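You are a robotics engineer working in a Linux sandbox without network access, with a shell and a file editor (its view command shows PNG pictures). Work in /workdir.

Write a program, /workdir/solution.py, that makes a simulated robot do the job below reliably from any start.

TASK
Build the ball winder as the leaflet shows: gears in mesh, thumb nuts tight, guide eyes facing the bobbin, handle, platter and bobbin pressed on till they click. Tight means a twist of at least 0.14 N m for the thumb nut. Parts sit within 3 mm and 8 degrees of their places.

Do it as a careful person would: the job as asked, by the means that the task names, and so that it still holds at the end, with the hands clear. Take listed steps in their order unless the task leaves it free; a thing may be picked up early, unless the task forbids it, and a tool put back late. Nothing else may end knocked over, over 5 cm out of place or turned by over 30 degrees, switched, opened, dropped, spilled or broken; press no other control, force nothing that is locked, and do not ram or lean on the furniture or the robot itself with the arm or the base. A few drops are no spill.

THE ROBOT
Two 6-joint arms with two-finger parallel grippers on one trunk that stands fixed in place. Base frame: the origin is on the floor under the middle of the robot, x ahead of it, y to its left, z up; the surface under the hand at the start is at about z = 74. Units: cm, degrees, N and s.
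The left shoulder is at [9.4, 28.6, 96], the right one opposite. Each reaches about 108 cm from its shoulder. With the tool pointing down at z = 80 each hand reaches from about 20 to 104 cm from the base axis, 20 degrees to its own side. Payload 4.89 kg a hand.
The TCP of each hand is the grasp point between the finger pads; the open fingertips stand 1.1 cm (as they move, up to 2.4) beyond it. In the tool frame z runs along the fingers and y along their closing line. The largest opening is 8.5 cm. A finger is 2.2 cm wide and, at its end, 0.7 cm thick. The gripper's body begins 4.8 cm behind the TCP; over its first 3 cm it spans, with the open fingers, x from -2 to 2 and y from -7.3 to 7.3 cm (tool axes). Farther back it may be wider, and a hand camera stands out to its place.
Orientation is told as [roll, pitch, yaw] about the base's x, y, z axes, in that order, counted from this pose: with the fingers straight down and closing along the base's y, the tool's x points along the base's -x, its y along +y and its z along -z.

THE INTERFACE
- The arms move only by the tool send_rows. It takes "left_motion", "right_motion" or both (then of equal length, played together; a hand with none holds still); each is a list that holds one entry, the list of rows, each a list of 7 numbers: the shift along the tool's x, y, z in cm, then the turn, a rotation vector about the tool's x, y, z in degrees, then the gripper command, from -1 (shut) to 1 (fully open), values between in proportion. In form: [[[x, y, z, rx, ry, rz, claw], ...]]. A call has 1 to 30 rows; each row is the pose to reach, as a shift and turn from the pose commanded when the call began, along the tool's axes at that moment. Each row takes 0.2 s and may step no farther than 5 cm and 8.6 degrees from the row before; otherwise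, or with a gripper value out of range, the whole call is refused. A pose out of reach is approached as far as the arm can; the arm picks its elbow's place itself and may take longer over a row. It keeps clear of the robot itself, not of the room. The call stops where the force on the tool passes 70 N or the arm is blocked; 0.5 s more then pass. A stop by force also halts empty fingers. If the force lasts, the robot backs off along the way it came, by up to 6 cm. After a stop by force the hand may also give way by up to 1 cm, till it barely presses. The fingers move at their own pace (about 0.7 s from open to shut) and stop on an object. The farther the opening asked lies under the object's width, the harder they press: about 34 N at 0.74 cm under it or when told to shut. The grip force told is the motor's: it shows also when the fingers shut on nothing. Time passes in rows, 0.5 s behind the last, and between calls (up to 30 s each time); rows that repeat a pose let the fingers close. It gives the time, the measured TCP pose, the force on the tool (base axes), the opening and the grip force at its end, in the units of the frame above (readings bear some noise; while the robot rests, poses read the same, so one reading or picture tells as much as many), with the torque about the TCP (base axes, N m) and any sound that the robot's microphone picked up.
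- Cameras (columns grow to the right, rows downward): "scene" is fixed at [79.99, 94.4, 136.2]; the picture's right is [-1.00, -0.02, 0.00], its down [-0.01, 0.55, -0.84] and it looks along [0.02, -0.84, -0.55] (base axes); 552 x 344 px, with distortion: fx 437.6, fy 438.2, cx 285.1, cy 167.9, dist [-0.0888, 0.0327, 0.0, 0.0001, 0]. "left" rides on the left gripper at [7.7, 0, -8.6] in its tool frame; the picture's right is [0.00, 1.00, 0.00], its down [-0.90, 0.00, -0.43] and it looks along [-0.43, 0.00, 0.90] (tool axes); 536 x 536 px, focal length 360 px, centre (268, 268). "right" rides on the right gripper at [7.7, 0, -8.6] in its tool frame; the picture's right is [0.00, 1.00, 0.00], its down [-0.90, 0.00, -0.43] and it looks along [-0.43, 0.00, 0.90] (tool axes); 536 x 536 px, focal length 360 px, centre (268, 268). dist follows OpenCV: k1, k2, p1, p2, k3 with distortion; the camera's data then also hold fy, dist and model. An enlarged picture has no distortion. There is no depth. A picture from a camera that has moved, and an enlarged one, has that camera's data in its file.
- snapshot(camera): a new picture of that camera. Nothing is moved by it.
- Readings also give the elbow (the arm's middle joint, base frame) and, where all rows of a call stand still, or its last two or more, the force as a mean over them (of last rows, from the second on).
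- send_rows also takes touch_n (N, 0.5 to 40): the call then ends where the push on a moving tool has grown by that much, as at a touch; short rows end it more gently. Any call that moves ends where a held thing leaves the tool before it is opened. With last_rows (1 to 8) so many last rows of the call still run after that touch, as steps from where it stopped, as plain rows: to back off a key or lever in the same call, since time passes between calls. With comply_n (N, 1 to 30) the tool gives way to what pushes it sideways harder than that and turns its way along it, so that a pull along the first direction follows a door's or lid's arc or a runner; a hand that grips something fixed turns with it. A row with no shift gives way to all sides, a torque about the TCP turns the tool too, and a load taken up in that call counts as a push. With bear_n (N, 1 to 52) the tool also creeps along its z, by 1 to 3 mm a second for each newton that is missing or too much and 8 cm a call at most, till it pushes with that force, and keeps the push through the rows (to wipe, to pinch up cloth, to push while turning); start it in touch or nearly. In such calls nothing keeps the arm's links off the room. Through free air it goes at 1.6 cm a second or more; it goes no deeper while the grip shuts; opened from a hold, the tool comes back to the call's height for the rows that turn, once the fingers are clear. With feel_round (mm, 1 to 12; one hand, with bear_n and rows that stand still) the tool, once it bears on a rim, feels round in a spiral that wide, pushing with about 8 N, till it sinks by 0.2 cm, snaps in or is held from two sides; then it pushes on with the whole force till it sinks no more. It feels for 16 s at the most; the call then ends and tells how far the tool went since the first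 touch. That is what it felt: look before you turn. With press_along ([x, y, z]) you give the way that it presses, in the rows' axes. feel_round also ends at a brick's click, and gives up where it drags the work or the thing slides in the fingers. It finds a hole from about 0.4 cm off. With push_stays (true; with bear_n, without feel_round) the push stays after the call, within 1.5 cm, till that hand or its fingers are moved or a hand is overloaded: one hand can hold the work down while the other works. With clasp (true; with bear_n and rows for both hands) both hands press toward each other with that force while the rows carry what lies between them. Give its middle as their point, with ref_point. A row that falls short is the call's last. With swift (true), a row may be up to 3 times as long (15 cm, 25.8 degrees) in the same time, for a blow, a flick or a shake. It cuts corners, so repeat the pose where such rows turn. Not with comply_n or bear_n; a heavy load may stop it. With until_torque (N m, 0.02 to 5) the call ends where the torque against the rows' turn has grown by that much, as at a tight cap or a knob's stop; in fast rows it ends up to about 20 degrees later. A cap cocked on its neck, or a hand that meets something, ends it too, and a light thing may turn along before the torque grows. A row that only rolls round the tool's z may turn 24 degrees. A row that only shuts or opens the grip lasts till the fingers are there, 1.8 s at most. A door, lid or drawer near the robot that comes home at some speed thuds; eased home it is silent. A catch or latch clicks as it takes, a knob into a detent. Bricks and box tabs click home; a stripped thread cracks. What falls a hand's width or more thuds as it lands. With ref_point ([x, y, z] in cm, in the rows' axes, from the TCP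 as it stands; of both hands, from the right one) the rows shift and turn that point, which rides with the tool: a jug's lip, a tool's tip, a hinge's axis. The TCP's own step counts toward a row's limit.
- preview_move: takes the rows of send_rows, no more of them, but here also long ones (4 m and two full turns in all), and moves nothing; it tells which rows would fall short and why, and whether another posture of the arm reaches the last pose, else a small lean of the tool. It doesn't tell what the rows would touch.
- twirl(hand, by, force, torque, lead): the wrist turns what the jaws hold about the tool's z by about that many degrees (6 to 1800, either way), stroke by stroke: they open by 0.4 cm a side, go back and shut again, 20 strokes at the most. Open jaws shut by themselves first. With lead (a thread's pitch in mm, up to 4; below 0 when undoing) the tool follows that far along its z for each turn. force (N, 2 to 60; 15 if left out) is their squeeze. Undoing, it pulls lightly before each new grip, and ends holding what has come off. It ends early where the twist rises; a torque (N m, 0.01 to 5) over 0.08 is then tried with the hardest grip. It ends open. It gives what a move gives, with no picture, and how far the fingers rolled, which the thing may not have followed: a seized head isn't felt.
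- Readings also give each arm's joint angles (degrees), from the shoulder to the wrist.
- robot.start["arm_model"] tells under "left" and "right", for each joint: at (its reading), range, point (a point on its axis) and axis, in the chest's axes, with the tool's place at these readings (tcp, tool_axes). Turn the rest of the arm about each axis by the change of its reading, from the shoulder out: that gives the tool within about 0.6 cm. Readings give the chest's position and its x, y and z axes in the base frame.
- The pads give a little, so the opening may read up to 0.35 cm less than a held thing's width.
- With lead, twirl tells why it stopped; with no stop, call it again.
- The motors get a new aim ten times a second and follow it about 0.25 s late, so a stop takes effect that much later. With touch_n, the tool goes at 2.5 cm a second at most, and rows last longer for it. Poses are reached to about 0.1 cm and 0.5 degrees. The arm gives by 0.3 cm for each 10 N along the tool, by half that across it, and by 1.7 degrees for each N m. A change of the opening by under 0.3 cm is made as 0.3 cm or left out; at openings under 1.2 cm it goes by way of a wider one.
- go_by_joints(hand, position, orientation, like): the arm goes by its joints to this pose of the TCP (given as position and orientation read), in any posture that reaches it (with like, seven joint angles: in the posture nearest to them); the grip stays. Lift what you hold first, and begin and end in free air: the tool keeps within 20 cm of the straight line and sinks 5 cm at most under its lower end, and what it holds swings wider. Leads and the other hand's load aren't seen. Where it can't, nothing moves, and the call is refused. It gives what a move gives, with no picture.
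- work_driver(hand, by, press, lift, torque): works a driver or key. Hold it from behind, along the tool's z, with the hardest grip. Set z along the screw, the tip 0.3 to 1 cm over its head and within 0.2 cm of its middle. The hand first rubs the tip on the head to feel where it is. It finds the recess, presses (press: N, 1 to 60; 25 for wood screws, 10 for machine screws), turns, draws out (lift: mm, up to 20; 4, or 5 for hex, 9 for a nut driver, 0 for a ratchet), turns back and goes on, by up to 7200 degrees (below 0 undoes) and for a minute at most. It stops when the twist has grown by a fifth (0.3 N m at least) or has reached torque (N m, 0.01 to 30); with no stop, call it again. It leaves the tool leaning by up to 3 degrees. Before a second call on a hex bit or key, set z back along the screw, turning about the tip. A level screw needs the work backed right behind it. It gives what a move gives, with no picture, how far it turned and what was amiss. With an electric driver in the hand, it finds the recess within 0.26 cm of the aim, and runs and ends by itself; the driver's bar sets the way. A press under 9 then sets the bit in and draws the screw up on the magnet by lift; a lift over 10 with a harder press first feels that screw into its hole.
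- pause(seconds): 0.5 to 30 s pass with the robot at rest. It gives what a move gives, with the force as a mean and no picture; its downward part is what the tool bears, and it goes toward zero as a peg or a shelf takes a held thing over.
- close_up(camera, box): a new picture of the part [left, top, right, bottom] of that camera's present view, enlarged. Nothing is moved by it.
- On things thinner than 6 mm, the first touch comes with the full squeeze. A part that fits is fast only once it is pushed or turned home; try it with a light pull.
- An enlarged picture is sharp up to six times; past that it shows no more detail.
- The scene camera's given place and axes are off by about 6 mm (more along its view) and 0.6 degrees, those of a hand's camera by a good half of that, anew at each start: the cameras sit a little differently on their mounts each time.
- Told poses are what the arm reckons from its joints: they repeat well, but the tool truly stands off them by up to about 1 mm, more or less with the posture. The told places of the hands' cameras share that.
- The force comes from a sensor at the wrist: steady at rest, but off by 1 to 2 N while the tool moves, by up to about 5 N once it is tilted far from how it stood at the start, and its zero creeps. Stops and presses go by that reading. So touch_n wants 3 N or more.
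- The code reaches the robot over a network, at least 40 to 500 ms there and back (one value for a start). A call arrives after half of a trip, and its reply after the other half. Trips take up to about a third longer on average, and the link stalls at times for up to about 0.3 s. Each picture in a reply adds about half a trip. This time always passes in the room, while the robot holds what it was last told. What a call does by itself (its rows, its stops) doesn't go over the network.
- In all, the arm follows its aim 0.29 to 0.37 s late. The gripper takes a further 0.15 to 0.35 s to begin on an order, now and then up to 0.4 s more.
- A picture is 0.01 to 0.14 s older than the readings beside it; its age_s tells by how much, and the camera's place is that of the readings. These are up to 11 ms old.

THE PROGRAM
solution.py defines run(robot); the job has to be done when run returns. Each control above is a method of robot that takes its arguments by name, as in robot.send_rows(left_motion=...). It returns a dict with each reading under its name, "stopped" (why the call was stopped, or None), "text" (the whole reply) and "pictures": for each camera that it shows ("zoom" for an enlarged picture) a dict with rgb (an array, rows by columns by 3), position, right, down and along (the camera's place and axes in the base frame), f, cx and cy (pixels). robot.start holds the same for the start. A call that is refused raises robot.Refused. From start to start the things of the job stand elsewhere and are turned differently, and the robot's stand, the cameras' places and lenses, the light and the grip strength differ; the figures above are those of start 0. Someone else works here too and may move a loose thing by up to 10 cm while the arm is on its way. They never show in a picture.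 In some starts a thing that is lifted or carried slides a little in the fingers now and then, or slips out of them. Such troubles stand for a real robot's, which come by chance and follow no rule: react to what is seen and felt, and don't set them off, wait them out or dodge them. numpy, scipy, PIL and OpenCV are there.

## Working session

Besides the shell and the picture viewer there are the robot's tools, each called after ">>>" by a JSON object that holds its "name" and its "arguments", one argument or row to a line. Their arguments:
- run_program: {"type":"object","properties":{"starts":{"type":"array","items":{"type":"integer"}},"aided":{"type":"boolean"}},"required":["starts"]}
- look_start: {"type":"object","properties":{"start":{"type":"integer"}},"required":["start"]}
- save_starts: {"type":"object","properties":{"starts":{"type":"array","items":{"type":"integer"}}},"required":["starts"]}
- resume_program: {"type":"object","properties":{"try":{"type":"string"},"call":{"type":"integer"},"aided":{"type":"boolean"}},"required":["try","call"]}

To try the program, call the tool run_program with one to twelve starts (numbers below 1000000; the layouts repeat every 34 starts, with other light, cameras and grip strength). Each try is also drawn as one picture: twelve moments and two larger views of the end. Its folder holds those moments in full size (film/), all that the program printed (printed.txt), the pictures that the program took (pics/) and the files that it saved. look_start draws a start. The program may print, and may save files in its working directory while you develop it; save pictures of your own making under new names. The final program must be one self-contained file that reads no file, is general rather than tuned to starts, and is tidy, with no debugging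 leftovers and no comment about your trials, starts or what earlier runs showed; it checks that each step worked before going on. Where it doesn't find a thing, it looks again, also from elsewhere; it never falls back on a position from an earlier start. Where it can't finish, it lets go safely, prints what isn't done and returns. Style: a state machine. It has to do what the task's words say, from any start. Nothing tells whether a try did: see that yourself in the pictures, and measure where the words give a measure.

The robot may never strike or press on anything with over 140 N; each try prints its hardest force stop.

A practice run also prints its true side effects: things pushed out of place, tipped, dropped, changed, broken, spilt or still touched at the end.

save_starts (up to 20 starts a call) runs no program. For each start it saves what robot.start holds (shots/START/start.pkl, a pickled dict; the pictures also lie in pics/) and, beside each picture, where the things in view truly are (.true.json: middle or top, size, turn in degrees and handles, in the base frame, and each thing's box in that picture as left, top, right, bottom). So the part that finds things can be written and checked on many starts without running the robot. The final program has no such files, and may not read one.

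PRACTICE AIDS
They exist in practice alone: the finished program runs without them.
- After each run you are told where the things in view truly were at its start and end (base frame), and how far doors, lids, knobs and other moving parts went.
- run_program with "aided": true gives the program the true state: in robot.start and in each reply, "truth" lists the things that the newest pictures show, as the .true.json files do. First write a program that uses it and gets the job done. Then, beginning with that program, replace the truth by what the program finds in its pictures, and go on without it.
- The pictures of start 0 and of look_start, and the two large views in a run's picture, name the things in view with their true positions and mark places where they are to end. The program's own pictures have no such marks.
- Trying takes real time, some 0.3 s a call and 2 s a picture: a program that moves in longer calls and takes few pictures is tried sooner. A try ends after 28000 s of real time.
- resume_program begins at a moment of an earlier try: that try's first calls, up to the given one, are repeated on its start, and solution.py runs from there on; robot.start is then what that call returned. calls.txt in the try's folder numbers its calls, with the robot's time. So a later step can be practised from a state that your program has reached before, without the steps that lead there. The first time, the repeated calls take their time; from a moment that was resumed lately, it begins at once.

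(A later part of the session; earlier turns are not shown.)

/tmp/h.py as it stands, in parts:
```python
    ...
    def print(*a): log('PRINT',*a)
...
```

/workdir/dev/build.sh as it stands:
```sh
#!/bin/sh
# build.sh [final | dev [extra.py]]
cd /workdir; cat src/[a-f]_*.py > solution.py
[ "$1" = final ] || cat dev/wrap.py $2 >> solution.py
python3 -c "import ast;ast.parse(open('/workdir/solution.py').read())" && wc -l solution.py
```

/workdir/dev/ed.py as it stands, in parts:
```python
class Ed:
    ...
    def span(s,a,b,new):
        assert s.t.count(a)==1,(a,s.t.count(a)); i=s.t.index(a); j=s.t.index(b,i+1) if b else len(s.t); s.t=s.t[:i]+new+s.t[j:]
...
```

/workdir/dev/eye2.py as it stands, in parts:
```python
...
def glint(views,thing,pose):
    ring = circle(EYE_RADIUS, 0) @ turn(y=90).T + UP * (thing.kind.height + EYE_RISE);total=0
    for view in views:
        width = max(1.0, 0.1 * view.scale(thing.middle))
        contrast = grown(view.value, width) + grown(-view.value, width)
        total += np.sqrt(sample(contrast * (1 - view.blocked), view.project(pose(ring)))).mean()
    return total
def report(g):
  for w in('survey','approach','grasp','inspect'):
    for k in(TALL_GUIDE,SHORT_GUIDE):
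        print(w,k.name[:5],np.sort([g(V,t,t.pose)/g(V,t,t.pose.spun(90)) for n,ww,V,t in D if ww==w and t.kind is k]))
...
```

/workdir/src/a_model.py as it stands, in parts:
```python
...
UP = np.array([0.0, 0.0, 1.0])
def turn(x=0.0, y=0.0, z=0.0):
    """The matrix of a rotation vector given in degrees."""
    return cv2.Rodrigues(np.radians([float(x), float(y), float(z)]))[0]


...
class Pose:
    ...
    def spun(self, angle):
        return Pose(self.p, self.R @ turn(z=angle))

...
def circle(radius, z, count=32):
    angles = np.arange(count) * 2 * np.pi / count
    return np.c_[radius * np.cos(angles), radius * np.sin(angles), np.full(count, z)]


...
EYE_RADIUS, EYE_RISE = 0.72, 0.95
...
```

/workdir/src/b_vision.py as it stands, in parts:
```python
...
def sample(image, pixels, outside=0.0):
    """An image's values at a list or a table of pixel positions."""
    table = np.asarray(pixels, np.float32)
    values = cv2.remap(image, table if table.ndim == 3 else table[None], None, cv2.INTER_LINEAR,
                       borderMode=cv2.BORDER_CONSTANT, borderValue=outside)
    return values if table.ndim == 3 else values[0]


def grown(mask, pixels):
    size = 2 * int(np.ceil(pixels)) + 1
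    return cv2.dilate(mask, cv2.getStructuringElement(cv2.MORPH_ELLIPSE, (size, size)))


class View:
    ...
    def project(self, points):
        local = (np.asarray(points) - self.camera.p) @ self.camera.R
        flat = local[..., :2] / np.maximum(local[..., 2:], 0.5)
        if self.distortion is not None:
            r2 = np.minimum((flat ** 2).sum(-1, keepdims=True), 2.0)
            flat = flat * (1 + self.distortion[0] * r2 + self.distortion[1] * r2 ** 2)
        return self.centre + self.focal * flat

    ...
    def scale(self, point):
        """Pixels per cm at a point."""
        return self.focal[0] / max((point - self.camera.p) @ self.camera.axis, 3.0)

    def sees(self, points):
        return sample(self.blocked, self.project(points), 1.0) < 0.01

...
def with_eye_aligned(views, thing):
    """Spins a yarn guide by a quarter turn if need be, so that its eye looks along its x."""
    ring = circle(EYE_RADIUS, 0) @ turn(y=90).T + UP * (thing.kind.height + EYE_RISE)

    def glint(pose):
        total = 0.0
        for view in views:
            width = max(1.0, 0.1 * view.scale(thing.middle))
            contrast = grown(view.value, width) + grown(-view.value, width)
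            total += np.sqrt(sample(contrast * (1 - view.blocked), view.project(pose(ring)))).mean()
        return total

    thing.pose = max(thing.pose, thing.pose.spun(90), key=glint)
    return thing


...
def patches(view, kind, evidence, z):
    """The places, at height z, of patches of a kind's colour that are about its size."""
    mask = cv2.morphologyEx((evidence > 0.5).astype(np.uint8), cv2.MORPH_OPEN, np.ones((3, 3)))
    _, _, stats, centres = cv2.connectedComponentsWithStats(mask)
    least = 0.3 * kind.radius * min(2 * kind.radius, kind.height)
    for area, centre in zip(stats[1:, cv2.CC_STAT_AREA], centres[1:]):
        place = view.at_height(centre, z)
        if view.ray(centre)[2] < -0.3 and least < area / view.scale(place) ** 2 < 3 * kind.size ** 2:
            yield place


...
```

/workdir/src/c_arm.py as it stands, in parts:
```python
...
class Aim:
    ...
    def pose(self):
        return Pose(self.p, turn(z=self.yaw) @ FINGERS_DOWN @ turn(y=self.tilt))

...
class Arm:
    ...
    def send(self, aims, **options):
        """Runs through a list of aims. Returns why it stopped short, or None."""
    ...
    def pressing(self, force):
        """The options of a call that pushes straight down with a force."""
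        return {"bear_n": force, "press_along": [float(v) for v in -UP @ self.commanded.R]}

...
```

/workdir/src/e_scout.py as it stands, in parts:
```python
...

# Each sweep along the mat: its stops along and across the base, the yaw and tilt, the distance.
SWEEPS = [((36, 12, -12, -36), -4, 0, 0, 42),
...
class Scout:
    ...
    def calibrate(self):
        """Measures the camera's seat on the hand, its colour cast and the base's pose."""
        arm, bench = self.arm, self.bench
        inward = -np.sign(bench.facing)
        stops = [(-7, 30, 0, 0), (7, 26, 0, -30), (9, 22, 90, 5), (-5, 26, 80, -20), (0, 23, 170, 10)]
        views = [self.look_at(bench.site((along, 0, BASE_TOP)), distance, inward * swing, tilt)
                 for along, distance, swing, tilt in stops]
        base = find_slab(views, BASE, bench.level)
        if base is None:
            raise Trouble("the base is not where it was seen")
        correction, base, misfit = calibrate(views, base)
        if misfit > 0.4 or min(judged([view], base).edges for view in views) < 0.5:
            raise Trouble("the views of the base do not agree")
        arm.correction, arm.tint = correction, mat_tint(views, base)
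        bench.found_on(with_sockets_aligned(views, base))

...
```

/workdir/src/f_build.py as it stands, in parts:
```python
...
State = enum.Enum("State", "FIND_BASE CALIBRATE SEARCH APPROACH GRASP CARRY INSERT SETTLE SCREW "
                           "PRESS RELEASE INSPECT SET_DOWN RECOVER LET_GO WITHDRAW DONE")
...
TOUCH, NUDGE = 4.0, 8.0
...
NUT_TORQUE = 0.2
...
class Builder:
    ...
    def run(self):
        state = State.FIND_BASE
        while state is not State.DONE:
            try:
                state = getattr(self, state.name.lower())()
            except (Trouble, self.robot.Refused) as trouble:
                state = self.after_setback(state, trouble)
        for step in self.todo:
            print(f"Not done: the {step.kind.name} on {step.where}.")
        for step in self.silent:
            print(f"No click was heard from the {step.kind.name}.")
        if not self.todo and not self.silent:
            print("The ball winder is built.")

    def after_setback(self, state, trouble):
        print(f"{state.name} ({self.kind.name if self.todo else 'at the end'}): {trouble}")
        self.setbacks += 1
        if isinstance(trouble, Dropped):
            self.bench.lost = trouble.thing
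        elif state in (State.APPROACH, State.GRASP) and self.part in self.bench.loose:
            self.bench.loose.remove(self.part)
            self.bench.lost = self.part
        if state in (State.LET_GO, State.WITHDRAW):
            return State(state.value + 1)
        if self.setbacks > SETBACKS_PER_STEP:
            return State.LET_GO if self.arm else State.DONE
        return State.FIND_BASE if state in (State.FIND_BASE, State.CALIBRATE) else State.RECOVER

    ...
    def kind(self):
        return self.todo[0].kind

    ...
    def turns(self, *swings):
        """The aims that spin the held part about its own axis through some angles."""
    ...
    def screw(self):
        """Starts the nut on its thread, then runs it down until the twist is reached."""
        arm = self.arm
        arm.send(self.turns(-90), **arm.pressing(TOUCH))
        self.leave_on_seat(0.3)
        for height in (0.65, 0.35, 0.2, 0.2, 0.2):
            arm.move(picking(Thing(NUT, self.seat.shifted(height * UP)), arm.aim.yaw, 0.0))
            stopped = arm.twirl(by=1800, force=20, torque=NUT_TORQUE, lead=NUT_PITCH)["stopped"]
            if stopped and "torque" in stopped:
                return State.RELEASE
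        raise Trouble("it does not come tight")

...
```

```bash
cd /workdir && sed -n 105,205p src/b_vision.py; cat dev/wrap.py; cat dev/ed.py; awk 'length>100{print FILENAME": "FNR": "length}' src/*.py
```

```text
        return self.cache[key]

    def likeness(self, kind):
        hue, saturation, value = self.hue, self.saturation, self.value
        if kind.colour == "pale":
            brighter = ramp(value / self.surround(value, 2.6 * kind.size, 35), 1.05, 1.25)
            on_colour = ramp(self.surround(saturation, 2.6 * kind.size, 65), 0.25, 0.35)
            return ramp(saturation, 0.32, 0.2) * np.maximum(brighter, on_colour)
        if kind.colour == "grey":
            return ramp(saturation, 0.4, 0.3) * ramp(value / self.surround(value, 9, 85), 0.85, 0.7)
        low, high = HUES[kind.colour]
        like = ramp(hue, low - 2, low + 2) * ramp(hue, high + 2, high - 2)
        like *= ramp(saturation, 0.2, 0.33) * ramp(value, 12, 30)
        if kind.colour == "gold":
            like *= ramp(saturation + 0.03 * (hue - 32), 0.62, 0.78)
        return like

    def surround(self, channel, span, percentile):
        """A channel's level in a neighbourhood some cm wide."""
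        ahead = self.at_height(self.centre - (0, 0.15 * self.focal[1]), MAT_LEVEL + 3)
        cell = np.clip(span * self.scale(ahead) / 15, 2, 40)
        small = cv2.resize(channel, None, fx=1 / cell, fy=1 / cell, interpolation=cv2.INTER_AREA)
        hidden = cv2.resize(self.blocked, small.shape[::-1], interpolation=cv2.INTER_AREA) > 0.2
        nearest = ndimage.distance_transform_edt(hidden, return_indices=True)[1]
        level = ndimage.percentile_filter(small[tuple(nearest)], percentile, 15)
        return cv2.resize(level, self.shape[::-1]) + 1e-3


def along_loop(view, loop, spacing):
    """Evenly spaced points on a closed line, with its normals in the picture."""
    pixels = view.project(loop)
    sides = np.roll(pixels, -1, 0) - pixels
    lengths = norm(sides) + 1e-9
    ends = np.cumsum(lengths)
    marks = np.arange(spacing / 2, ends[-1], spacing)
    side = np.searchsorted(ends, marks)
    rest = ((ends[side] - marks) / lengths[side])[:, None]
    points = loop[side] * rest + np.roll(loop, -1, 0)[side] * (1 - rest)
    return points, np.c_[sides[side, 1], -sides[side, 0]] / lengths[side, None]


def outline(view, thing):
    """A thing's visible edge points, their outward normals, and which lie on its silhouette."""
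    scale = view.scale(thing.middle)
    spacing = max(2.0, min(thing.kind.size, 8.0) * scale / 70)
    runs = []
    for piece in map(thing.pose, thing.shown):
        hull = cv2.convexHull(view.project(piece).astype(np.float32), returnPoints=False)
        runs.append(along_loop(view, piece[hull[:, 0]], spacing))
    count = sum(len(points) for points, _ in runs)
    for loop, side in thing.kind.rims:
        sight = view.camera.p - thing.pose(loop[0])
        if side * thing.pose.axis @ sight > 0.25 * norm(sight) and norm(loop[0, :2]) * scale > 6:
            runs.append(along_loop(view, thing.pose(loop), 0.7 * spacing))
    points, normals = (np.vstack(column) for column in zip(*runs))
    outer = np.arange(len(points)) < count
    if not len(points):
        return points, normals, outer
    pixels = view.project(points)
    keep = ~outer | (sample(view.silhouette(thing.shown, thing.pose), pixels + 2 * normals) < 0.3)
    keep &= sample(view.silhouette(thing.kind.metal, thing.pose), pixels) < 0.3
    for side in (-2.5, 2.5):
        keep &= sample(view.blocked, pixels + side * normals, 1.0) < 0.01
    return points[keep], normals[keep], outer[keep]


def match_edges(view, thing, reach):
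    """For each outline point, the offset in pixels of the likeliest edge (nan where none is)."""
    points, normals, outer = outline(view, thing)
    if not len(points):
        return points, normals, np.zeros(0)
    steps = np.arange(-np.ceil(reach) - 3, np.ceil(reach) + 3.1, 0.5)
    pixels = view.project(points)[:, None] + steps[:, None] * normals[:, None]
    aside = (normals[:, ::-1] * (1, -1))[:, None]
    profile = sum(sample(view.rgb, pixels + k * aside) for k in (-1, 0, 1)) / 3
    slope = ndimage.gaussian_filter1d(profile, 1.5, axis=1, order=1)
    grey = slope.mean(2)
    strength = np.sqrt(grey ** 2 + 9 * ((slope - grey[..., None]) ** 2).mean(2))
    strength *= ndimage.maximum_filter1d(sample(view.blocked, pixels, 1.0), 7, axis=1) < 0.01
    before, after = np.roll(strength, 1, 1), np.roll(strength, -1, 1)
    merit = np.sqrt(strength) * (strength >= np.maximum(before, after)) * (strength > 0.9)
    merit *= np.exp(-0.5 * (steps / reach) ** 2) * (abs(steps) <= reach)
    if thing.kind.colour != "pale":
        colour = sample(view.evidence(thing.kind), pixels)
        fall = np.roll(colour, 5, 1) - np.roll(colour, -5, 1)
        merit[outer] *= 0.4 + np.clip(fall[outer], -0.3, 1.0)
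    best = np.arange(len(points)), merit.argmax(1)
    bend = np.minimum(before[best] - 2 * strength[best] + after[best], -1e-6)
    offsets = steps[best[1]] + 0.5 * np.clip((before[best] - after[best]) / (2 * bend), -1, 1)
    return points, normals, np.where(merit[best] > 0, offsets, np.nan)


def judged(views, thing):
    """Scores how well a thing's outline and colour agree with the pictures."""
    hits, fills = [], []
    for view in views:
        scale = view.scale(thing.middle)
        offsets = match_edges(view, thing, max(2.5, 0.08 * scale))[2]
        inside = view.silhouette(thing.shown, thing.pose)
        around = (grown(inside, max(3, 0.3 * scale)) > inside) & (view.blocked == 0)
        inside = (inside > 0) & (view.blocked == 0)

# ---- dev wrapper ----
import pickle, time, traceback
np.set_printoptions(precision=2, suppress=True, linewidth=200)
_LOG=[];_REC=[];_T=[0.0];_print=print
def log(*a): _LOG.append(f'{_T[0]:6.1f} '+' '.join(str(x) for x in a))
def print(*a): log('PRINT',*a); _print(f'{_T[0]:.0f}',*a)
class _Proxy:
    def __init__(s,r): s._r=r; s.start=r.start; s.Refused=r.Refused; s._keep('start',{},r.start)
    def _keep(s,n,k,r):
        q=dict(r); q['pictures']={c:{a:b for a,b in p.items() if a!='rgb'} for c,p in r.get('pictures',{}).items()}; _REC.append((n,k,q)); _T[0]=r.get('t',_T[0])
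    def __getattr__(s,n):
        def f(**k):
            r=getattr(s._r,n)(**k); s._keep(n,k,r)
            ex=[l[:130] for l in r['text'].split('\n') if l.startswith(('stopped','heard','fingers','felt')) or (n in('send_rows','twirl') and not l.startswith(('left','right','chest','t:','strokes','truth')))]
            if ex or 'bear_n' in k: log('     #%d'%(len(_REC)-1),n,{a:b for a,b in k.items() if 'motion' not in a and a not in('press_along','hand')},r.get('left_position'),'F',r.get('left_wrist_force'),'w',r.get('left_gripper_width'),[e.replace('(left hand): the force on the tool changed by as much as was asked','TOUCH').split('; the commanded')[0] for e in ex])
            return r
        return f
_B=[None]
def _th(t):
    if t is None: return 'None'
    q=_B[0].bench.site.inverse()@t.pose
    return f'{t.kind.name} {q.p} h{q.heading:.1f} l{q.lean:.1f} e{t.edges:.2f} f{t.fill:.2f}'
def _aim(a): return 'None' if a is None else f'{a.p} y{a.yaw:.1f} t{a.tilt:.1f}'
def _held(h): return 'None' if h is None else f'{h.pose.p} slant {slant(h):.1f} spin {h.pose.heading:.1f}'
def _after(cls,name,fn):
    old=getattr(cls,name)
    def new(s,*a,**k):
        r=old(s,*a,**k); fn(s,r,*a); return r
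    setattr(cls,name,new)
def _state(name):
    old=getattr(Builder,name)
    def new(s):
        _B[0]=s; log(f'#{len(_REC)-1}',name.upper(),s.kind.name if s.todo else '');return old(s)
    setattr(Builder,name,new)
for _s in State:
    if _s is not State.DONE: _state(_s.name.lower())
_FITS=[];_fit=fit
def fit(*a,**k):
    r=_fit(*a,**k);_FITS.append(r);del _FITS[:-60];return r
_cal=calibrate
def calibrate(v,b):
    r=_cal(v,b);log('   cal',r[0].p,Rotation.from_matrix(r[0].R).as_rotvec(degrees=True),r[1].pose.p,round(r[1].pose.heading,2),'misfit %.2f'%r[2],np.array([judged([x],r[1]).edges for x in v]));return r
_sits=sits_at
def sits_at(t,seat,*a):
    r=_sits(t,seat,*a)
    if a and not r and norm(t.pose.p-seat.p)>5: return r
    log('   sits',r,_th(t),(seat.inverse()@t.pose).p);return r
_after(Scout,'survey',lambda s,r,*a:[log('   tint',s.arm.tint)]+[log('   seen',_th(t)) for t in [s.bench.mat,s.bench.block]+s.bench.loose])
_after(Scout,'base_in',lambda s,r,*a:log('   base',_th(r[0]),'shift %.2f'%r[1]))
_after(Scout,'overlook',lambda s,r:log('   gears',[round(p.heading,1).item() for k,p in s.bench.built.items() if k.kind.teeth]))
_any=fit_anyhow
def fit_anyhow(*a):
    r=_any(*a);log('   anyhow',_th(r));return r
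_hp=Scout.held_part
def _held_part(s):
    _FITS.clear();h=s.arm.held;r=_hp(s);log('   held',_held(h),'->',_held(r),'e%.2f/%.2f'%(_FITS[0].edges,max(f.edges for f in _FITS)));return r
Scout.held_part=_held_part
_TR=[None];_track=track
def track(*a):
    _TR[0]=_track(*a);return _TR[0]
_fp=Builder.follow_part
def _follow(s,l):
    try: _fp(s,l)
    finally: log('   follow',_th(_TR[0]),'goal',_aim(s.goal))
Builder.follow_part=_follow
_after(Arm,'feel_to',lambda s,r,*a:log('   felt',r,'off goal',s.measured.p-(_B[0].goal or s.aim).p,_aim(s.aim)))
_after(Arm,'press',lambda s,r,*a:log('   pressed',s.measured.p-(_B[0].goal or s.aim).p))
def _hook(): pass
def run(robot):
    t0=time.process_time()
    try: _hook(); Builder(_Proxy(robot)).run()
    except Exception: print(traceback.format_exc()[-1500:])
    finally:
        open('log.txt','w').write('\n'.join(_LOG)+'\n'); pickle.dump(_REC,open('rec.pkl','wb')); _print('cpu %.0f'%(time.process_time()-t0))
class Ed:
    def __init__(s,f): s.f=f'/workdir/src/{f}.py'
    def __enter__(s): s.t=open(s.f).read(); return s
    def __call__(s,a,b):
        assert s.t.count(a)==1,(a,s.t.count(a)); s.t=s.t.replace(a,b)
    def span(s,a,b,new):
        assert s.t.count(a)==1,(a,s.t.count(a)); i=s.t.index(a); j=s.t.index(b,i+1) if b else len(s.t); s.t=s.t[:i]+new+s.t[j:]
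    def __exit__(s,e,*a):
        if e is None: open(s.f,'w').write(s.t)
src/b_vision.py: 356: 101
src/e_scout.py: 39: 102
```

```bash
cd /workdir && cat > /tmp/e.py <<'EOF'
exec(open('/workdir/dev/ed.py').read())
with Ed('f_build') as e:
    e("except (Trouble, self.robot.Refused) as trouble:", "except Exception as trouble:    # whatever went wrong, the hand has to get clear")
    e("State.LET_GO if self.arm else State.DONE","State.LET_GO if self.planner else State.DONE")
    e("arm.send(self.turns(-90), **arm.pressing(TOUCH))","arm.send(self.turns(-90), until_torque=NUT_TORQUE, **arm.pressing(TOUCH))")
with Ed('b_vision') as e:
    e.span("    def glint(pose):","    thing.pose = max(thing.pose, thing.pose.spun(90), key=glint)",'''    widths = [max(1.0, 0.1 * view.scale(thing.middle)) for view in views]
    contrasts = [grown(view.value, width) + grown(-view.value, width)
                 for view, width in zip(views, widths)]

    def glint(pose):
        values = [sample(contrast, view.project(pose(ring)))[view.sees(pose(ring))]
                  for view, contrast in zip(views, contrasts)]
        return np.sqrt(np.concatenate(values + [[0.0]])).mean()

''')
    e('''(thing.kind.height + EYE_RISE)

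    widths''','''(thing.kind.height + EYE_RISE)
    widths''')
    e('''    least = 0.3 * kind.radius * min(2 * kind.radius, kind.height)
''','''    least, most = 0.3 * kind.radius * min(2 * kind.radius, kind.height), 3 * kind.size ** 2
''')
    e("least < area / view.scale(place) ** 2 < 3 * kind.size ** 2:","least < area / view.scale(place) ** 2 < most:")
with Ed('e_scout') as e:
    e('''        stops = [(-7, 30, 0, 0), (7, 26, 0, -30), (9, 22, 90, 5), (-5, 26, 80, -20), (0, 23, 170, 10)]
''','')
    e("for along, distance, swing, tilt in stops]","for along, distance, swing, tilt in CALIBRATION_VIEWS]")
    e('''# Each sweep along''','''# Each view of the base: the place along it, the distance, the yaw and the tilt.
CALIBRATION_VIEWS = [(-7, 30, 0, 0), (7, 26, 0, -30), (9, 22, 90, 5), (-5, 26, 80, -20),
                     (0, 23, 170, 10)]

# Each sweep along''')
EOF
python3 /tmp/e.py; cat dev/eye2.py; dev/build.sh dev
```

```text
exec(open('/workdir/dev/rp.py').read())
D=[]
for n,w,U,k,p,R in pickle.load(open('/tmp/eye1.pkl','rb'))+pickle.load(open('/tmp/eye2.pkl','rb')):
    V=[]
    for u in U:
        v=View.__new__(View);v.__dict__=u;v.camera=Pose(*u['camera']);v.rgb=v.rgb.astype(np.float32);v.blocked=v.blocked.astype(np.float32);v.balance(NEUTRAL);V.append(v)
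    D.append((n,w,V,Thing(KN[k],Pose(p,R),True)))
def glint(views,thing,pose):
    ring = circle(EYE_RADIUS, 0) @ turn(y=90).T + UP * (thing.kind.height + EYE_RISE);total=0
    for view in views:
        width = max(1.0, 0.1 * view.scale(thing.middle))
        contrast = grown(view.value, width) + grown(-view.value, width)
        total += np.sqrt(sample(contrast * (1 - view.blocked), view.project(pose(ring)))).mean()
    return total
def report(g):
  for w in('survey','approach','grasp','inspect'):
    for k in(TALL_GUIDE,SHORT_GUIDE):
        print(w,k.name[:5],np.sort([g(V,t,t.pose)/g(V,t,t.pose.spun(90)) for n,ww,V,t in D if ww==w and t.kind is k]))
if __name__=='__main__':
    report(glint);ims=[]
    for w in('survey','approach','grasp','inspect'):
        for n,ww,V,t in [d for d in D if d[1]==w][3::3][:7]:
            v=V[0];c=t.pose(UP*(t.kind.height+EYE_RISE));h=1.8*v.scale(c);k=200/(2*h);o=v.project(c)-h
            im=cv2.warpAffine(v.rgb[:,:,::-1].astype(np.uint8),np.array([[k,0,-k*o[0]],[0,k,-k*o[1]]]),(200,200),flags=cv2.INTER_CUBIC)
            for P,col in((t.pose,(0,255,0)),(t.pose.spun(90),(255,0,255))):
                for u in (v.project(P(circle(EYE_RADIUS,0,20)@turn(y=90).T+UP*(t.kind.height+EYE_RISE)))-o)*k: cv2.circle(im,tuple(u.round().astype(int)),1,col,-1)
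            ims.append(im)
    grid(ims,7)
1908 solution.py
```

```bash
cd /workdir && cat > /tmp/eye3.py <<'EOF'
__name__='x'
exec(open('/workdir/dev/eye2.py').read())
def g2(views,thing,pose):
    ring = circle(EYE_RADIUS, 0) @ turn(y=90).T + UP * (thing.kind.height + EYE_RISE)
    widths = [max(1.0, 0.1 * view.scale(thing.middle)) for view in views]
    contrasts = [grown(view.value, width) + grown(-view.value, width) for view, width in zip(views, widths)]
    values = [sample(contrast, view.project(pose(ring)))[view.sees(pose(ring))] for view, contrast in zip(views, contrasts)]
    return np.sqrt(np.concatenate(values + [[0.0]])).mean()
report(glint);print();report(g2)
EOF
python3 /tmp/eye3.py
```

```text
survey tall  [1.17 1.18 1.21 1.21 1.29 1.31 1.32 1.36 1.37 1.38 1.39 1.4  1.41 1.43 1.43 1.46 1.49 1.53]
survey short [1.24 1.25 1.27 1.29 1.31 1.31 1.34 1.35 1.36 1.37 1.41 1.42 1.45 1.46 1.48 1.49 1.5  1.6 ]
approach tall  [1.37 1.38 1.42 1.45 1.48 1.5  1.52 1.53 1.55 1.55 1.56 1.58 1.59 1.6  1.61 1.66 1.74]
approach short [1.47 1.47 1.51 1.52 1.54 1.54 1.54 1.6  1.61 1.61 1.63 1.68 1.69 1.75 1.78 1.9 ]
grasp tall  [1.05 1.08 1.11 1.15 1.16 1.17 1.18 1.19 1.21 1.26 1.26 1.27 1.28 1.28 1.28 1.37 1.65]
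grasp short [1.32 1.59 1.81 1.85 1.95 1.99 2.03 2.03 2.08 2.11 2.12 2.17 2.18 2.23 2.36 2.47]
inspect tall  [0.93 1.09 1.23 1.25 1.32 1.34 1.36 1.41 1.42 1.45 1.46 1.48 1.57 1.61 1.62 1.63 1.76]
inspect short [1.45 1.46 1.48 1.49 1.49 1.51 1.52 1.52 1.52 1.54 1.54 1.55 1.56 1.56 1.59 1.63]

survey tall  [1.17 1.18 1.21 1.21 1.29 1.31 1.32 1.36 1.37 1.38 1.39 1.4  1.41 1.43 1.43 1.46 1.49 1.53]
survey short [1.24 1.25 1.27 1.29 1.31 1.31 1.34 1.35 1.37 1.37 1.41 1.42 1.45 1.46 1.48 1.49 1.5  1.6 ]
approach tall  [1.37 1.38 1.42 1.45 1.48 1.5  1.52 1.53 1.55 1.55 1.56 1.58 1.59 1.6  1.61 1.66 1.74]
approach short [1.47 1.47 1.51 1.52 1.54 1.54 1.54 1.6  1.61 1.61 1.63 1.68 1.69 1.75 1.78 1.9 ]
grasp tall  [1.05 1.08 1.11 1.15 1.16 1.17 1.18 1.19 1.21 1.24 1.26 1.26 1.27 1.28 1.28 1.28 1.35]
grasp short [1.32 1.59 1.81 1.85 1.95 1.99 2.03 2.03 2.08 2.11 2.12 2.17 2.18 2.23 2.36 2.47]
inspect tall  [1.09 1.13 1.13 1.2  1.36 1.37 1.38 1.39 1.41 1.43 1.45 1.46 1.48 1.53 1.55 1.61 1.65]
inspect short [1.45 1.46 1.48 1.49 1.49 1.51 1.52 1.52 1.52 1.54 1.54 1.55 1.56 1.56 1.59 1.63]
```

>>> {"name": "run_program", "arguments": {
  "starts": [300,301,302,303,304,305,306,307,308,309,310,311]
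}}

```text
start 300: the program ran to its end; ended at 863 s after 315 calls; force stops 0; side effects: none; picture: runs/020_start300/film.png
truly, at the start (base frame, cm): winder base middle [84.2, 11.9, 78.0], turned -135.0 degrees; thrust collar middle [83.5, 31.0, 75.0], turned -135.0 degrees; thrust collar middle [79.3, 26.8, 75.0], turned -135.0 degrees; thrust collar middle [75.0, 22.5, 75.0], turned -135.0 degrees; crank gear middle [105.4, 27.5, 75.8], turned -135.0 degrees; idler gear middle [94.1, 36.0, 75.7], turned -135.0 degrees; spindle pinion middle [101.9, 42.3, 77.2], turned -135.0 degrees; short yarn guide middle [68.3, -8.2, 79.1], turned -135.0 degrees; tall yarn guide middle [63.4, -13.2, 81.1], turned -135.0 degrees; thumb nut middle [70.1, 17.6, 75.3], turned -135.0 degrees; thumb nut middle [65.5, 13.0, 75.3], turned -135.0 degrees; crank handle middle [113.2, 36.7, 77.3], turned -135.0 degrees; bobbin platter middle [59.1, 3.1, 76.0], turned -135.0 degrees; winder bobbin middle [51.7, -5.0, 78.7], turned -135.0 degrees; guide block middle [65.8, -10.7, 75.6], turned -135.0 degrees; grey project board middle [82.1, 14.1, 74.3], turned -135.0 degrees
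truly, at the end (base frame, cm): winder base middle [84.2, 12.0, 78.0], turned -135.0 degrees; crank gear middle [89.7, 17.5, 79.4], turned -134.0 degrees; idler gear middle [84.3, 12.1, 79.3], turned -125.0 degrees; spindle pinion middle [81.1, 8.9, 80.8], turned -135.0 degrees; short yarn guide middle [73.1, 5.7, 79.9], turned -134.0 degrees; tall yarn guide middle [78.0, 0.9, 81.9], turned -135.0 degrees; thumb nut middle [89.7, 17.5, 81.2], turned -127.0 degrees; thumb nut middle [84.3, 12.1, 81.2], turned -128.0 degrees; crank handle middle [92.0, 19.8, 81.9], turned -131.0 degrees; bobbin platter middle [81.1, 8.9, 83.9], turned -140.0 degrees; winder bobbin middle [81.1, 8.9, 87.0], turned -131.0 degrees
146 APPROACH (spindle pinion): it is no longer where it was
863 The ball winder is built.
cpu 29

start 301: the program ran to its end; ended at 775 s after 294 calls; force stops 0; side effects: none; picture: runs/020_start301/film.png
truly, at the start (base frame, cm): winder base middle [84.2, 11.9, 78.0], turned -135.0 degrees; thrust collar middle [83.5, 31.0, 75.0], turned -135.0 degrees; thrust collar middle [79.3, 26.8, 75.0], turned -135.0 degrees; thrust collar middle [75.0, 22.5, 75.0], turned -135.0 degrees; crank gear middle [105.4, 27.5, 75.8], turned -135.0 degrees; idler gear middle [94.1, 36.0, 75.7], turned -135.0 degrees; spindle pinion middle [101.9, 42.3, 77.2], turned -135.0 degrees; short yarn guide middle [68.3, -8.2, 79.1], turned -135.0 degrees; tall yarn guide middle [63.4, -13.2, 81.1], turned -135.0 degrees; thumb nut middle [70.1, 17.6, 75.3], turned -135.0 degrees; thumb nut middle [65.5, 13.0, 75.3], turned -135.0 degrees; crank handle middle [113.2, 36.7, 77.3], turned -135.0 degrees; bobbin platter middle [59.1, 3.1, 76.0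], turned -135.0 degrees; winder bobbin middle [51.7, -5.0, 78.7], turned -135.0 degrees; guide block middle [65.8, -10.7, 75.6], turned -135.0 degrees; grey project board middle [82.1, 14.1, 74.3], turned -135.0 degrees
truly, at the end (base frame, cm): winder base middle [84.2, 11.9, 78.0], turned -135.0 degrees; crank gear middle [89.7, 17.4, 79.4], turned -136.0 degrees; idler gear middle [84.4, 12.1, 79.3], turned -125.0 degrees; spindle pinion middle [81.1, 8.9, 80.8], turned -135.0 degrees; short yarn guide middle [73.2, 5.7, 79.9], turned -135.0 degrees; tall yarn guide middle [78.0, 0.9, 81.9], turned -135.0 degrees; thumb nut middle [89.7, 17.5, 81.2], turned -134.0 degrees; thumb nut middle [84.4, 12.1, 81.2], turned -132.0 degrees; crank handle middle [92.1, 19.7, 81.9], turned -132.0 degrees; bobbin platter middle [81.1, 8.9, 83.9], turned -140.0 degrees; winder bobbin middle [81.1, 8.9, 87.0], turned -133.0 degrees
775 The ball winder is built.
cpu 22

start 302: the program ran to its end; ended at 779 s after 295 calls; force stops 0; side effects: none; picture: runs/020_start302/film.png
truly, at the start (base frame, cm): winder base middle [82.4, 10.1, 78.0], turned -135.0 degrees; thrust collar middle [81.7, 29.2, 75.0], turned -135.0 degrees; thrust collar middle [77.5, 25.0, 75.0], turned -135.0 degrees; thrust collar middle [73.2, 20.8, 75.0], turned -135.0 degrees; crank gear middle [103.6, 25.7, 75.8], turned -135.0 degrees; idler gear middle [92.3, 34.2, 75.7], turned -135.0 degrees; spindle pinion middle [100.1, 40.6, 77.2], turned -135.0 degrees; short yarn guide middle [66.5, -10.0, 79.1], turned -135.0 degrees; tall yarn guide middle [61.6, -15.0, 81.1], turned -135.0 degrees; thumb nut middle [68.3, 15.8, 75.3], turned -135.0 degrees;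 thumb nut middle [63.7, 11.2, 75.3], turned -135.0 degrees; crank handle middle [111.4, 34.9, 77.3], turned -135.0 degrees; bobbin platter middle [57.3, 1.3, 76.0], turned -135.0 degrees; winder bobbin middle [49.9, -6.8, 78.7], turned -135.0 degrees; guide block middle [64.0, -12.5, 75.6], turned -135.0 degrees
truly, at the end (base frame, cm): winder base middle [82.4, 10.2, 78.0], turned -135.0 degrees; crank gear middle [87.9, 15.7, 79.4], turned -136.0 degrees; idler gear middle [82.6, 10.3, 79.3], turned -125.0 degrees; spindle pinion middle [79.4, 7.1, 80.8], turned -135.0 degrees; short yarn guide middle [71.4, 3.9, 79.9], turned -135.0 degrees; tall yarn guide middle [76.2, -0.9, 81.9], turned -135.0 degrees; thumb nut middle [87.9, 15.7, 81.2], turned -126.0 degrees; thumb nut middle [82.6, 10.3, 81.2], turned -132.0 degrees; crank handle middle [90.3, 18.0, 81.9], turned -133.0 degrees; bobbin platter middle [79.4, 7.1, 83.9], turned -140.0 degrees; winder bobbin middle [79.4, 7.1, 87.0], turned -132.0 degrees
779 The ball winder is built.
cpu 21

start 303: the program ran to its end; ended at 889 s after 361 calls; force stops 0; side effects: none; picture: runs/020_start303/film.png
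truly, at the start (base frame, cm): winder base middle [84.2, 11.9, 78.0], turned -135.0 degrees; thrust collar middle [83.5, 31.0, 75.0], turned -135.0 degrees; thrust collar middle [79.3, 26.8, 75.0], turned -135.0 degrees; thrust collar middle [75.0, 22.5, 75.0], turned -135.0 degrees; crank gear middle [105.4, 27.5, 75.8], turned -135.0 degrees; idler gear middle [94.1, 36.0, 75.7], turned -135.0 degrees; spindle pinion middle [101.9, 42.3, 77.2], turned -135.0 degrees; short yarn guide middle [68.3, -8.2, 79.1], turned -135.0 degrees; tall yarn guide middle [63.4, -13.2, 81.1], turned -135.0 degrees; thumb nut middle [70.1, 17.6, 75.3], turned -135.0 degrees; thumb nut middle [65.5, 13.0, 75.3], turned -135.0 degrees; crank handle middle [113.2, 36.7, 77.3], turned -135.0 degrees; bobbin platter middle [59.1, 3.1, 76.0], turned -135.0 degrees; winder bobbin middle [51.7, -5.0, 78.7], turned -135.0 degrees; guide block middle [65.8, -10.7, 75.6], turned -135.0 degrees
truly, at the end (base frame, cm): winder base middle [84.2, 12.0, 78.0], turned -135.0 degrees; crank gear middle [89.7, 17.5, 79.4], turned -136.0 degrees; idler gear middle [84.4, 12.2, 79.3], turned -125.0 degrees; spindle pinion middle [81.2, 8.9, 80.8], turned -134.0 degrees; short yarn guide middle [73.2, 5.7, 79.9], turned -135.0 degrees; tall yarn guide middle [78.0, 0.9, 81.9], turned -135.0 degrees; thumb nut middle [89.7, 17.5, 81.2], turned -134.0 degrees; thumb nut middle [84.4, 12.1, 81.2], turned -132.0 degrees; crank handle middle [92.1, 19.8, 81.9], turned -132.0 degrees; bobbin platter middle [81.2, 8.9, 83.9], turned -139.0 degrees; winder bobbin middle [81.2, 8.9, 87.0], turned -134.0 degrees
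108 CARRY (thrust collar): it slipped out of the fingers
149 CARRY (thrust collar): it has turned in the fingers
160 CARRY (thrust collar): it has turned in the fingers
190 SET_DOWN (thrust collar): it was set down for a better grip
207 CARRY (thrust collar): it has turned in the fingers
889 The ball winder is built.
cpu 62

start 304: the program ran to its end; ended at 849 s after 319 calls; force stops 0; side effects: none; picture: runs/020_start304/film.png
truly, at the start (base frame, cm): winder base middle [79.9, 6.9, 78.0], turned -135.0 degrees; thrust collar middle [79.2, 26.0, 75.0], turned -135.0 degrees; thrust collar middle [75.0, 21.7, 75.0], turned -135.0 degrees; thrust collar middle [70.7, 17.5, 75.0], turned -135.0 degrees; crank gear middle [101.1, 22.3, 75.8], turned -135.0 degrees; idler gear middle [89.9, 30.9, 75.7], turned -135.0 degrees; spindle pinion middle [97.7, 37.2, 77.2], turned -135.0 degrees; short yarn guide middle [63.8, -13.2, 79.1], turned -135.0 degrees; tall yarn guide middle [58.9, -18.1, 81.1], turned -135.0 degrees; thumb nut middle [65.7, 12.6, 75.3], turned -135.0 degrees; thumb nut middle [61.1, 8.0, 75.3], turned -135.0 degrees; crank handle middle [109.0, 31.5, 77.3], turned -135.0 degrees; bobbin platter middle [54.7, -1.9, 76.0], turned -135.0 degrees; winder bobbin middle [47.2, -9.9, 78.7], turned -135.0 degrees; guide block middle [61.4, -15.7, 75.6], turned -135.0 degrees; grey project board middle [77.7, 9.0, 74.3], turned -135.0 degrees
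truly, at the end (base frame, cm): winder base middle [79.8, 6.9, 78.0], turned -135.0 degrees; crank gear middle [85.4, 12.4, 79.4], turned -137.0 degrees; idler gear middle [80.0, 7.0, 79.3], turned -124.0 degrees; spindle pinion middle [76.8, 3.9, 80.8], turned -133.0 degrees; short yarn guide middle [68.8, 0.7, 79.9], turned -135.0 degrees; tall yarn guide middle [73.6, -4.1, 81.9], turned -135.0 degrees; thumb nut middle [85.4, 12.4, 81.2], turned -135.0 degrees; thumb nut middle [80.0, 7.1, 81.2], turned -139.0 degrees; crank handle middle [87.8, 14.6, 81.9], turned -138.0 degrees; bobbin platter middle [76.8, 3.9, 83.9], turned -138.0 degrees; winder bobbin middle [76.8, 3.9, 87.0], turned -135.0 degrees
432 APPROACH (thumb nut): it is no longer where it was
848 The ball winder is built.
cpu 40

start 305: the program ran to its end; ended at 886 s after 357 calls; force stops 0; side effects: none; picture: runs/020_start305/film.png
truly, at the start (base frame, cm): winder base middle [84.2, 11.9, 78.0], turned -135.0 degrees; thrust collar middle [83.5, 31.0, 75.0], turned -135.0 degrees; thrust collar middle [79.3, 26.8, 75.0], turned -135.0 degrees; thrust collar middle [75.0, 22.5, 75.0], turned -135.0 degrees; crank gear middle [105.4, 27.5, 75.8], turned -135.0 degrees; idler gear middle [94.1, 36.0, 75.7], turned -135.0 degrees; spindle pinion middle [101.9, 42.3, 77.2], turned -135.0 degrees; short yarn guide middle [68.3, -8.2, 79.1], turned -135.0 degrees; tall yarn guide middle [63.4, -13.2, 81.1], turned -135.0 degrees; thumb nut middle [70.1, 17.6, 75.3], turned -135.0 degrees; thumb nut middle [65.5, 13.0, 75.3], turned -135.0 degrees; crank handle middle [113.2, 36.7, 77.3], turned -135.0 degrees; bobbin platter middle [59.1, 3.1, 76.0], turned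 -135.0 degrees; winder bobbin middle [51.7, -5.0, 78.7], turned -135.0 degrees; guide block middle [65.8, -10.7, 75.6], turned -135.0 degrees; grey project board middle [82.1, 14.1, 74.3], turned -135.0 degrees
truly, at the end (base frame, cm): winder base middle [84.2, 11.9, 78.0], turned -135.0 degrees; crank gear middle [89.7, 17.4, 79.4], turned -137.0 degrees; idler gear middle [84.3, 12.1, 79.3], turned -124.0 degrees; spindle pinion middle [81.1, 8.9, 80.8], turned -135.0 degrees; short yarn guide middle [73.1, 5.7, 79.9], turned -135.0 degrees; tall yarn guide middle [78.0, 0.9, 81.9], turned -135.0 degrees; thumb nut middle [89.7, 17.4, 81.2], turned -133.0 degrees; thumb nut middle [84.4, 12.1, 81.2], turned -120.0 degrees; crank handle middle [92.1, 19.7, 81.9], turned -132.0 degrees; bobbin platter middle [81.1, 8.9, 83.9], turned -139.0 degrees; winder bobbin middle [81.1, 8.9, 87.0], turned -134.0 degrees
114 CARRY (thrust collar): it slipped out of the fingers
735 CARRY (winder bobbin): it slipped out of the fingers
886 The ball winder is built.
cpu 46

start 306: the program ran to its end; ended at 779 s after 295 calls; force stops 0; side effects: none; picture: runs/020_start306/film.png
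truly, at the start (base frame, cm): winder base middle [84.2, 11.9, 78.0], turned -135.0 degrees; thrust collar middle [83.5, 31.0, 75.0], turned -135.0 degrees; thrust collar middle [79.3, 26.8, 75.0], turned -135.0 degrees; thrust collar middle [75.0, 22.5, 75.0], turned -135.0 degrees; crank gear middle [105.4, 27.5, 75.8], turned -135.0 degrees; idler gear middle [94.1, 36.0, 75.7], turned -135.0 degrees; spindle pinion middle [101.9, 42.3, 77.2], turned -135.0 degrees; short yarn guide middle [68.3, -8.2, 79.1], turned -135.0 degrees; tall yarn guide middle [63.4, -13.2, 81.1], turned -135.0 degrees; thumb nut middle [70.1, 17.6, 75.3], turned -135.0 degrees; thumb nut middle [65.5, 13.0, 75.3], turned -135.0 degrees; crank handle middle [113.2, 36.7, 77.3], turned -135.0 degrees; bobbin platter middle [59.1, 3.1, 76.0], turned -135.0 degrees; winder bobbin middle [51.7, -5.0, 78.7], turned -135.0 degrees; guide block middle [65.8, -10.7, 75.6], turned -135.0 degrees
truly, at the end (base frame, cm): winder base middle [84.2, 12.0, 78.0], turned -135.0 degrees; crank gear middle [89.7, 17.5, 79.4], turned -137.0 degrees; idler gear middle [84.4, 12.2, 79.3], turned -123.0 degrees; spindle pinion middle [81.1, 8.9, 80.8], turned -134.0 degrees; short yarn guide middle [73.2, 5.7, 79.9], turned -135.0 degrees; tall yarn guide middle [78.0, 0.9, 81.9], turned -135.0 degrees; thumb nut middle [89.7, 17.5, 81.2], turned -128.0 degrees; thumb nut middle [84.4, 12.1, 81.2], turned -133.0 degrees; crank handle middle [92.1, 19.7, 81.9], turned -131.0 degrees; bobbin platter middle [81.1, 8.9, 83.9], turned -139.0 degrees; winder bobbin middle [81.1, 8.9, 87.0], turned -133.0 degrees
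779 The ball winder is built.
cpu 22

start 307: the program ran to its end; ended at 761 s after 295 calls; force stops 0; side effects: none; picture: runs/020_start307/film.png
truly, at the start (base frame, cm): winder base middle [84.2, 11.9, 78.0], turned -135.0 degrees; thrust collar middle [83.5, 31.0, 75.0], turned -135.0 degrees; thrust collar middle [79.3, 26.8, 75.0], turned -135.0 degrees; thrust collar middle [75.0, 22.5, 75.0], turned -135.0 degrees; crank gear middle [105.4, 27.5, 75.8], turned -135.0 degrees; idler gear middle [94.1, 36.0, 75.7], turned -135.0 degrees; spindle pinion middle [101.9, 42.3, 77.2], turned -135.0 degrees; short yarn guide middle [68.3, -8.2, 79.1], turned -135.0 degrees; tall yarn guide middle [63.4, -13.2, 81.1], turned -135.0 degrees; thumb nut middle [70.1, 17.6, 75.3], turned -135.0 degrees; thumb nut middle [65.5, 13.0, 75.3], turned -135.0 degrees; crank handle middle [113.2, 36.7, 77.3], turned -135.0 degrees; bobbin platter middle [59.1, 3.1, 76.0], turned -135.0 degrees; winder bobbin middle [51.7, -5.0, 78.7], turned -135.0 degrees; guide block middle [65.8, -10.7, 75.6], turned -135.0 degrees
truly, at the end (base frame, cm): winder base middle [84.2, 12.0, 78.0], turned -135.0 degrees; crank gear middle [89.7, 17.5, 79.4], turned -136.0 degrees; idler gear middle [84.4, 12.1, 79.3], turned -124.0 degrees; spindle pinion middle [81.2, 8.9, 80.8], turned -135.0 degrees; short yarn guide middle [73.2, 5.7, 79.9], turned -135.0 degrees; tall yarn guide middle [78.0, 0.9, 81.9], turned -135.0 degrees; thumb nut middle [89.7, 17.5, 81.2], turned -148.0 degrees; thumb nut middle [84.4, 12.1, 81.2], turned -130.0 degrees; crank handle middle [92.1, 19.7, 81.9], turned -132.0 degrees; bobbin platter middle [81.2, 8.9,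 83.9], turned -140.0 degrees; winder bobbin middle [81.2, 8.9, 87.0], turned -133.0 degrees
761 The ball winder is built.
cpu 21

start 308: the program ran to its end; ended at 835 s after 332 calls; force stops 0; side effects: none; picture: runs/020_start308/film.png
truly, at the start (base frame, cm): winder base middle [84.2, 11.9, 78.0], turned -135.0 degrees; thrust collar middle [83.5, 31.0, 75.0], turned -135.0 degrees; thrust collar middle [79.3, 26.8, 75.0], turned -135.0 degrees; thrust collar middle [75.0, 22.5, 75.0], turned -135.0 degrees; crank gear middle [105.4, 27.5, 75.8], turned -135.0 degrees; idler gear middle [94.1, 36.0, 75.7], turned -135.0 degrees; spindle pinion middle [101.9, 42.3, 77.2], turned -135.0 degrees; short yarn guide middle [68.3, -8.2, 79.1], turned -135.0 degrees; tall yarn guide middle [63.4, -13.2, 81.1], turned -135.0 degrees; thumb nut middle [70.1, 17.6, 75.3], turned -135.0 degrees; thumb nut middle [65.5, 13.0, 75.3], turned -135.0 degrees; crank handle middle [113.2, 36.7, 77.3], turned -135.0 degrees; bobbin platter middle [59.1, 3.1, 76.0], turned -135.0 degrees; winder bobbin middle [51.7, -5.0, 78.7], turned -135.0 degrees; guide block middle [65.8, -10.7, 75.6], turned -135.0 degrees; grey project board middle [82.1, 14.1, 74.3], turned -135.0 degrees
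truly, at the end (base frame, cm): winder base middle [84.2, 11.9, 78.0], turned -135.0 degrees; crank gear middle [89.7, 17.4, 79.4], turned -135.0 degrees; idler gear middle [84.4, 12.1, 79.3], turned -126.0 degrees; spindle pinion middle [81.1, 8.9, 80.8], turned -134.0 degrees; short yarn guide middle [73.2, 5.7, 79.9], turned -135.0 degrees; tall yarn guide middle [78.0, 0.9, 81.9], turned -135.0 degrees; thumb nut middle [89.7, 17.4, 81.2], turned -126.0 degrees; thumb nut middle [84.4, 12.1, 81.2], turned -127.0 degrees; crank handle middle [92.0, 19.8, 81.9], turned -132.0 degrees; bobbin platter middle [81.1, 8.9, 83.9], turned -139.0 degrees; winder bobbin middle [81.1, 8.9, 87.0], turned -132.0 degrees
48 GRASP (thrust collar): it is no longer where it was
835 The ball winder is built.
cpu 30

start 309: the program ran to its end; ended at 828 s after 320 calls; force stops 0; side effects: none; picture: runs/020_start309/film.png
truly, at the start (base frame, cm): winder base middle [82.6, 10.4, 78.0], turned -135.0 degrees; thrust collar middle [82.0, 29.5, 75.0], turned -135.0 degrees; thrust collar middle [77.8, 25.2, 75.0], turned -135.0 degrees; thrust collar middle [73.5, 21.0, 75.0], turned -135.0 degrees; crank gear middle [103.9, 25.8, 75.8], turned -135.0 degrees; idler gear middle [92.6, 34.4, 75.7], turned -135.0 degrees; spindle pinion middle [100.4, 40.7, 77.2], turned -135.0 degrees; short yarn guide middle [66.7, -9.7, 79.1], turned -135.0 degrees; tall yarn guide middle [61.7, -14.7, 81.1], turned -135.0 degrees; thumb nut middle [68.5, 16.1, 75.3], turned -135.0 degrees; thumb nut middle [63.9, 11.5, 75.3], turned -135.0 degrees; crank handle middle [111.7, 35.0, 77.3], turned -135.0 degrees; bobbin platter middle [57.5, 1.6, 76.0], turned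 -135.0 degrees; winder bobbin middle [50.1, -6.5, 78.7], turned -135.0 degrees; guide block middle [64.2, -12.2, 75.6], turned -135.0 degrees
truly, at the end (base frame, cm): winder base middle [82.6, 10.4, 78.0], turned -135.0 degrees; crank gear middle [88.1, 15.8, 79.4], turned -136.0 degrees; idler gear middle [82.8, 10.5, 79.3], turned -126.0 degrees; spindle pinion middle [79.5, 7.3, 80.8], turned -136.0 degrees; short yarn guide middle [71.6, 4.2, 79.9], turned -135.0 degrees; tall yarn guide middle [76.4, -0.7, 81.9], turned -135.0 degrees; thumb nut middle [88.1, 15.9, 81.2], turned -125.0 degrees; thumb nut middle [82.8, 10.5, 81.2], turned -132.0 degrees; crank handle middle [90.5, 18.1, 81.9], turned -132.0 degrees; bobbin platter middle [79.5, 7.3, 83.9], turned -133.0 degrees; winder bobbin middle [79.5, 7.3, 87.0], turned -131.0 degrees
634 CARRY (bobbin platter): it slipped out of the fingers
828 The ball winder is built.
cpu 35

start 310: the program ran to its end; ended at 744 s after 294 calls; force stops 0; side effects: none; picture: runs/020_start310/film.png
truly, at the start (base frame, cm): winder base middle [84.2, 11.9, 78.0], turned -135.0 degrees; thrust collar middle [83.5, 31.0, 75.0], turned -135.0 degrees; thrust collar middle [79.3, 26.8, 75.0], turned -135.0 degrees; thrust collar middle [75.0, 22.5, 75.0], turned -135.0 degrees; crank gear middle [105.4, 27.5, 75.8], turned -135.0 degrees; idler gear middle [94.1, 36.0, 75.7], turned -135.0 degrees; spindle pinion middle [101.9, 42.3, 77.2], turned -135.0 degrees; short yarn guide middle [68.3, -8.2, 79.1], turned -135.0 degrees; tall yarn guide middle [63.4, -13.2, 81.1], turned -135.0 degrees; thumb nut middle [70.1, 17.6, 75.3], turned -135.0 degrees; thumb nut middle [65.5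, 13.0, 75.3], turned -135.0 degrees; crank handle middle [113.2, 36.7, 77.3], turned -135.0 degrees; bobbin platter middle [59.1, 3.1, 76.0], turned -135.0 degrees; winder bobbin middle [51.7, -5.0, 78.7], turned -135.0 degrees; guide block middle [65.8, -10.7, 75.6], turned -135.0 degrees
truly, at the end (base frame, cm): winder base middle [84.2, 11.9, 78.0], turned -135.0 degrees; crank gear middle [89.7, 17.4, 79.4], turned -135.0 degrees; idler gear middle [84.3, 12.1, 79.3], turned -125.0 degrees; spindle pinion middle [81.2, 8.9, 80.8], turned -136.0 degrees; short yarn guide middle [73.2, 5.7, 79.9], turned -135.0 degrees; tall yarn guide middle [78.0, 0.9, 81.9], turned -135.0 degrees; thumb nut middle [89.7, 17.4, 81.2], turned -125.0 degrees; thumb nut middle [84.4, 12.1, 81.2], turned -114.0 degrees; crank handle middle [92.0, 19.7, 81.9], turned -131.0 degrees; bobbin platter middle [81.2, 8.9, 83.9], turned -140.0 degrees; winder bobbin middle [81.2, 8.9, 87.0], turned -131.0 degrees
744 The ball winder is built.
cpu 29

start 311: the program ran to its end; ended at 740 s after 294 calls; force stops 0; side effects: none; picture: runs/020_start311/film.png
truly, at the start (base frame, cm): winder base middle [80.9, 7.9, 78.0], turned -135.0 degrees; thrust collar middle [80.2, 27.0, 75.0], turned -135.0 degrees; thrust collar middle [76.0, 22.8, 75.0], turned -135.0 degrees; thrust collar middle [71.7, 18.5, 75.0], turned -135.0 degrees; crank gear middle [102.1, 23.3, 75.8], turned -135.0 degrees; idler gear middle [90.9, 31.9, 75.7], turned -135.0 degrees; spindle pinion middle [98.7, 38.2, 77.2], turned -135.0 degrees; short yarn guide middle [64.8, -12.2, 79.1], turned -135.0 degrees; tall yarn guide middle [59.9, -17.1, 81.1], turned -135.0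 degrees; thumb nut middle [66.7, 13.6, 75.3], turned -135.0 degrees; thumb nut middle [62.1, 9.0, 75.3], turned -135.0 degrees; crank handle middle [110.0, 32.5, 77.3], turned -135.0 degrees; bobbin platter middle [55.7, -0.8, 76.0], turned -135.0 degrees; winder bobbin middle [48.2, -8.9, 78.7], turned -135.0 degrees; guide block middle [62.4, -14.6, 75.6], turned -135.0 degrees; grey project board middle [78.7, 10.0, 74.3], turned -135.0 degrees
truly, at the end (base frame, cm): winder base middle [80.8, 7.9, 78.0], turned -135.0 degrees; crank gear middle [86.3, 13.4, 79.4], turned -136.0 degrees; idler gear middle [81.0, 8.1, 79.3], turned -126.0 degrees; spindle pinion middle [77.8, 4.9, 80.8], turned -134.0 degrees; short yarn guide middle [69.8, 1.8, 79.9], turned -135.0 degrees; tall yarn guide middle [74.6, -3.0, 81.9], turned -135.0 degrees; thumb nut middle [86.3, 13.5, 81.2], turned -127.0 degrees; thumb nut middle [81.0, 8.1, 81.2], turned -134.0 degrees; crank handle middle [88.7, 15.7, 81.9], turned -132.0 degrees; bobbin platter middle [77.8, 4.9, 83.9], turned -140.0 degrees; winder bobbin middle [77.8, 4.9, 87.0], turned -135.0 degrees
740 The ball winder is built.
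cpu 30
```

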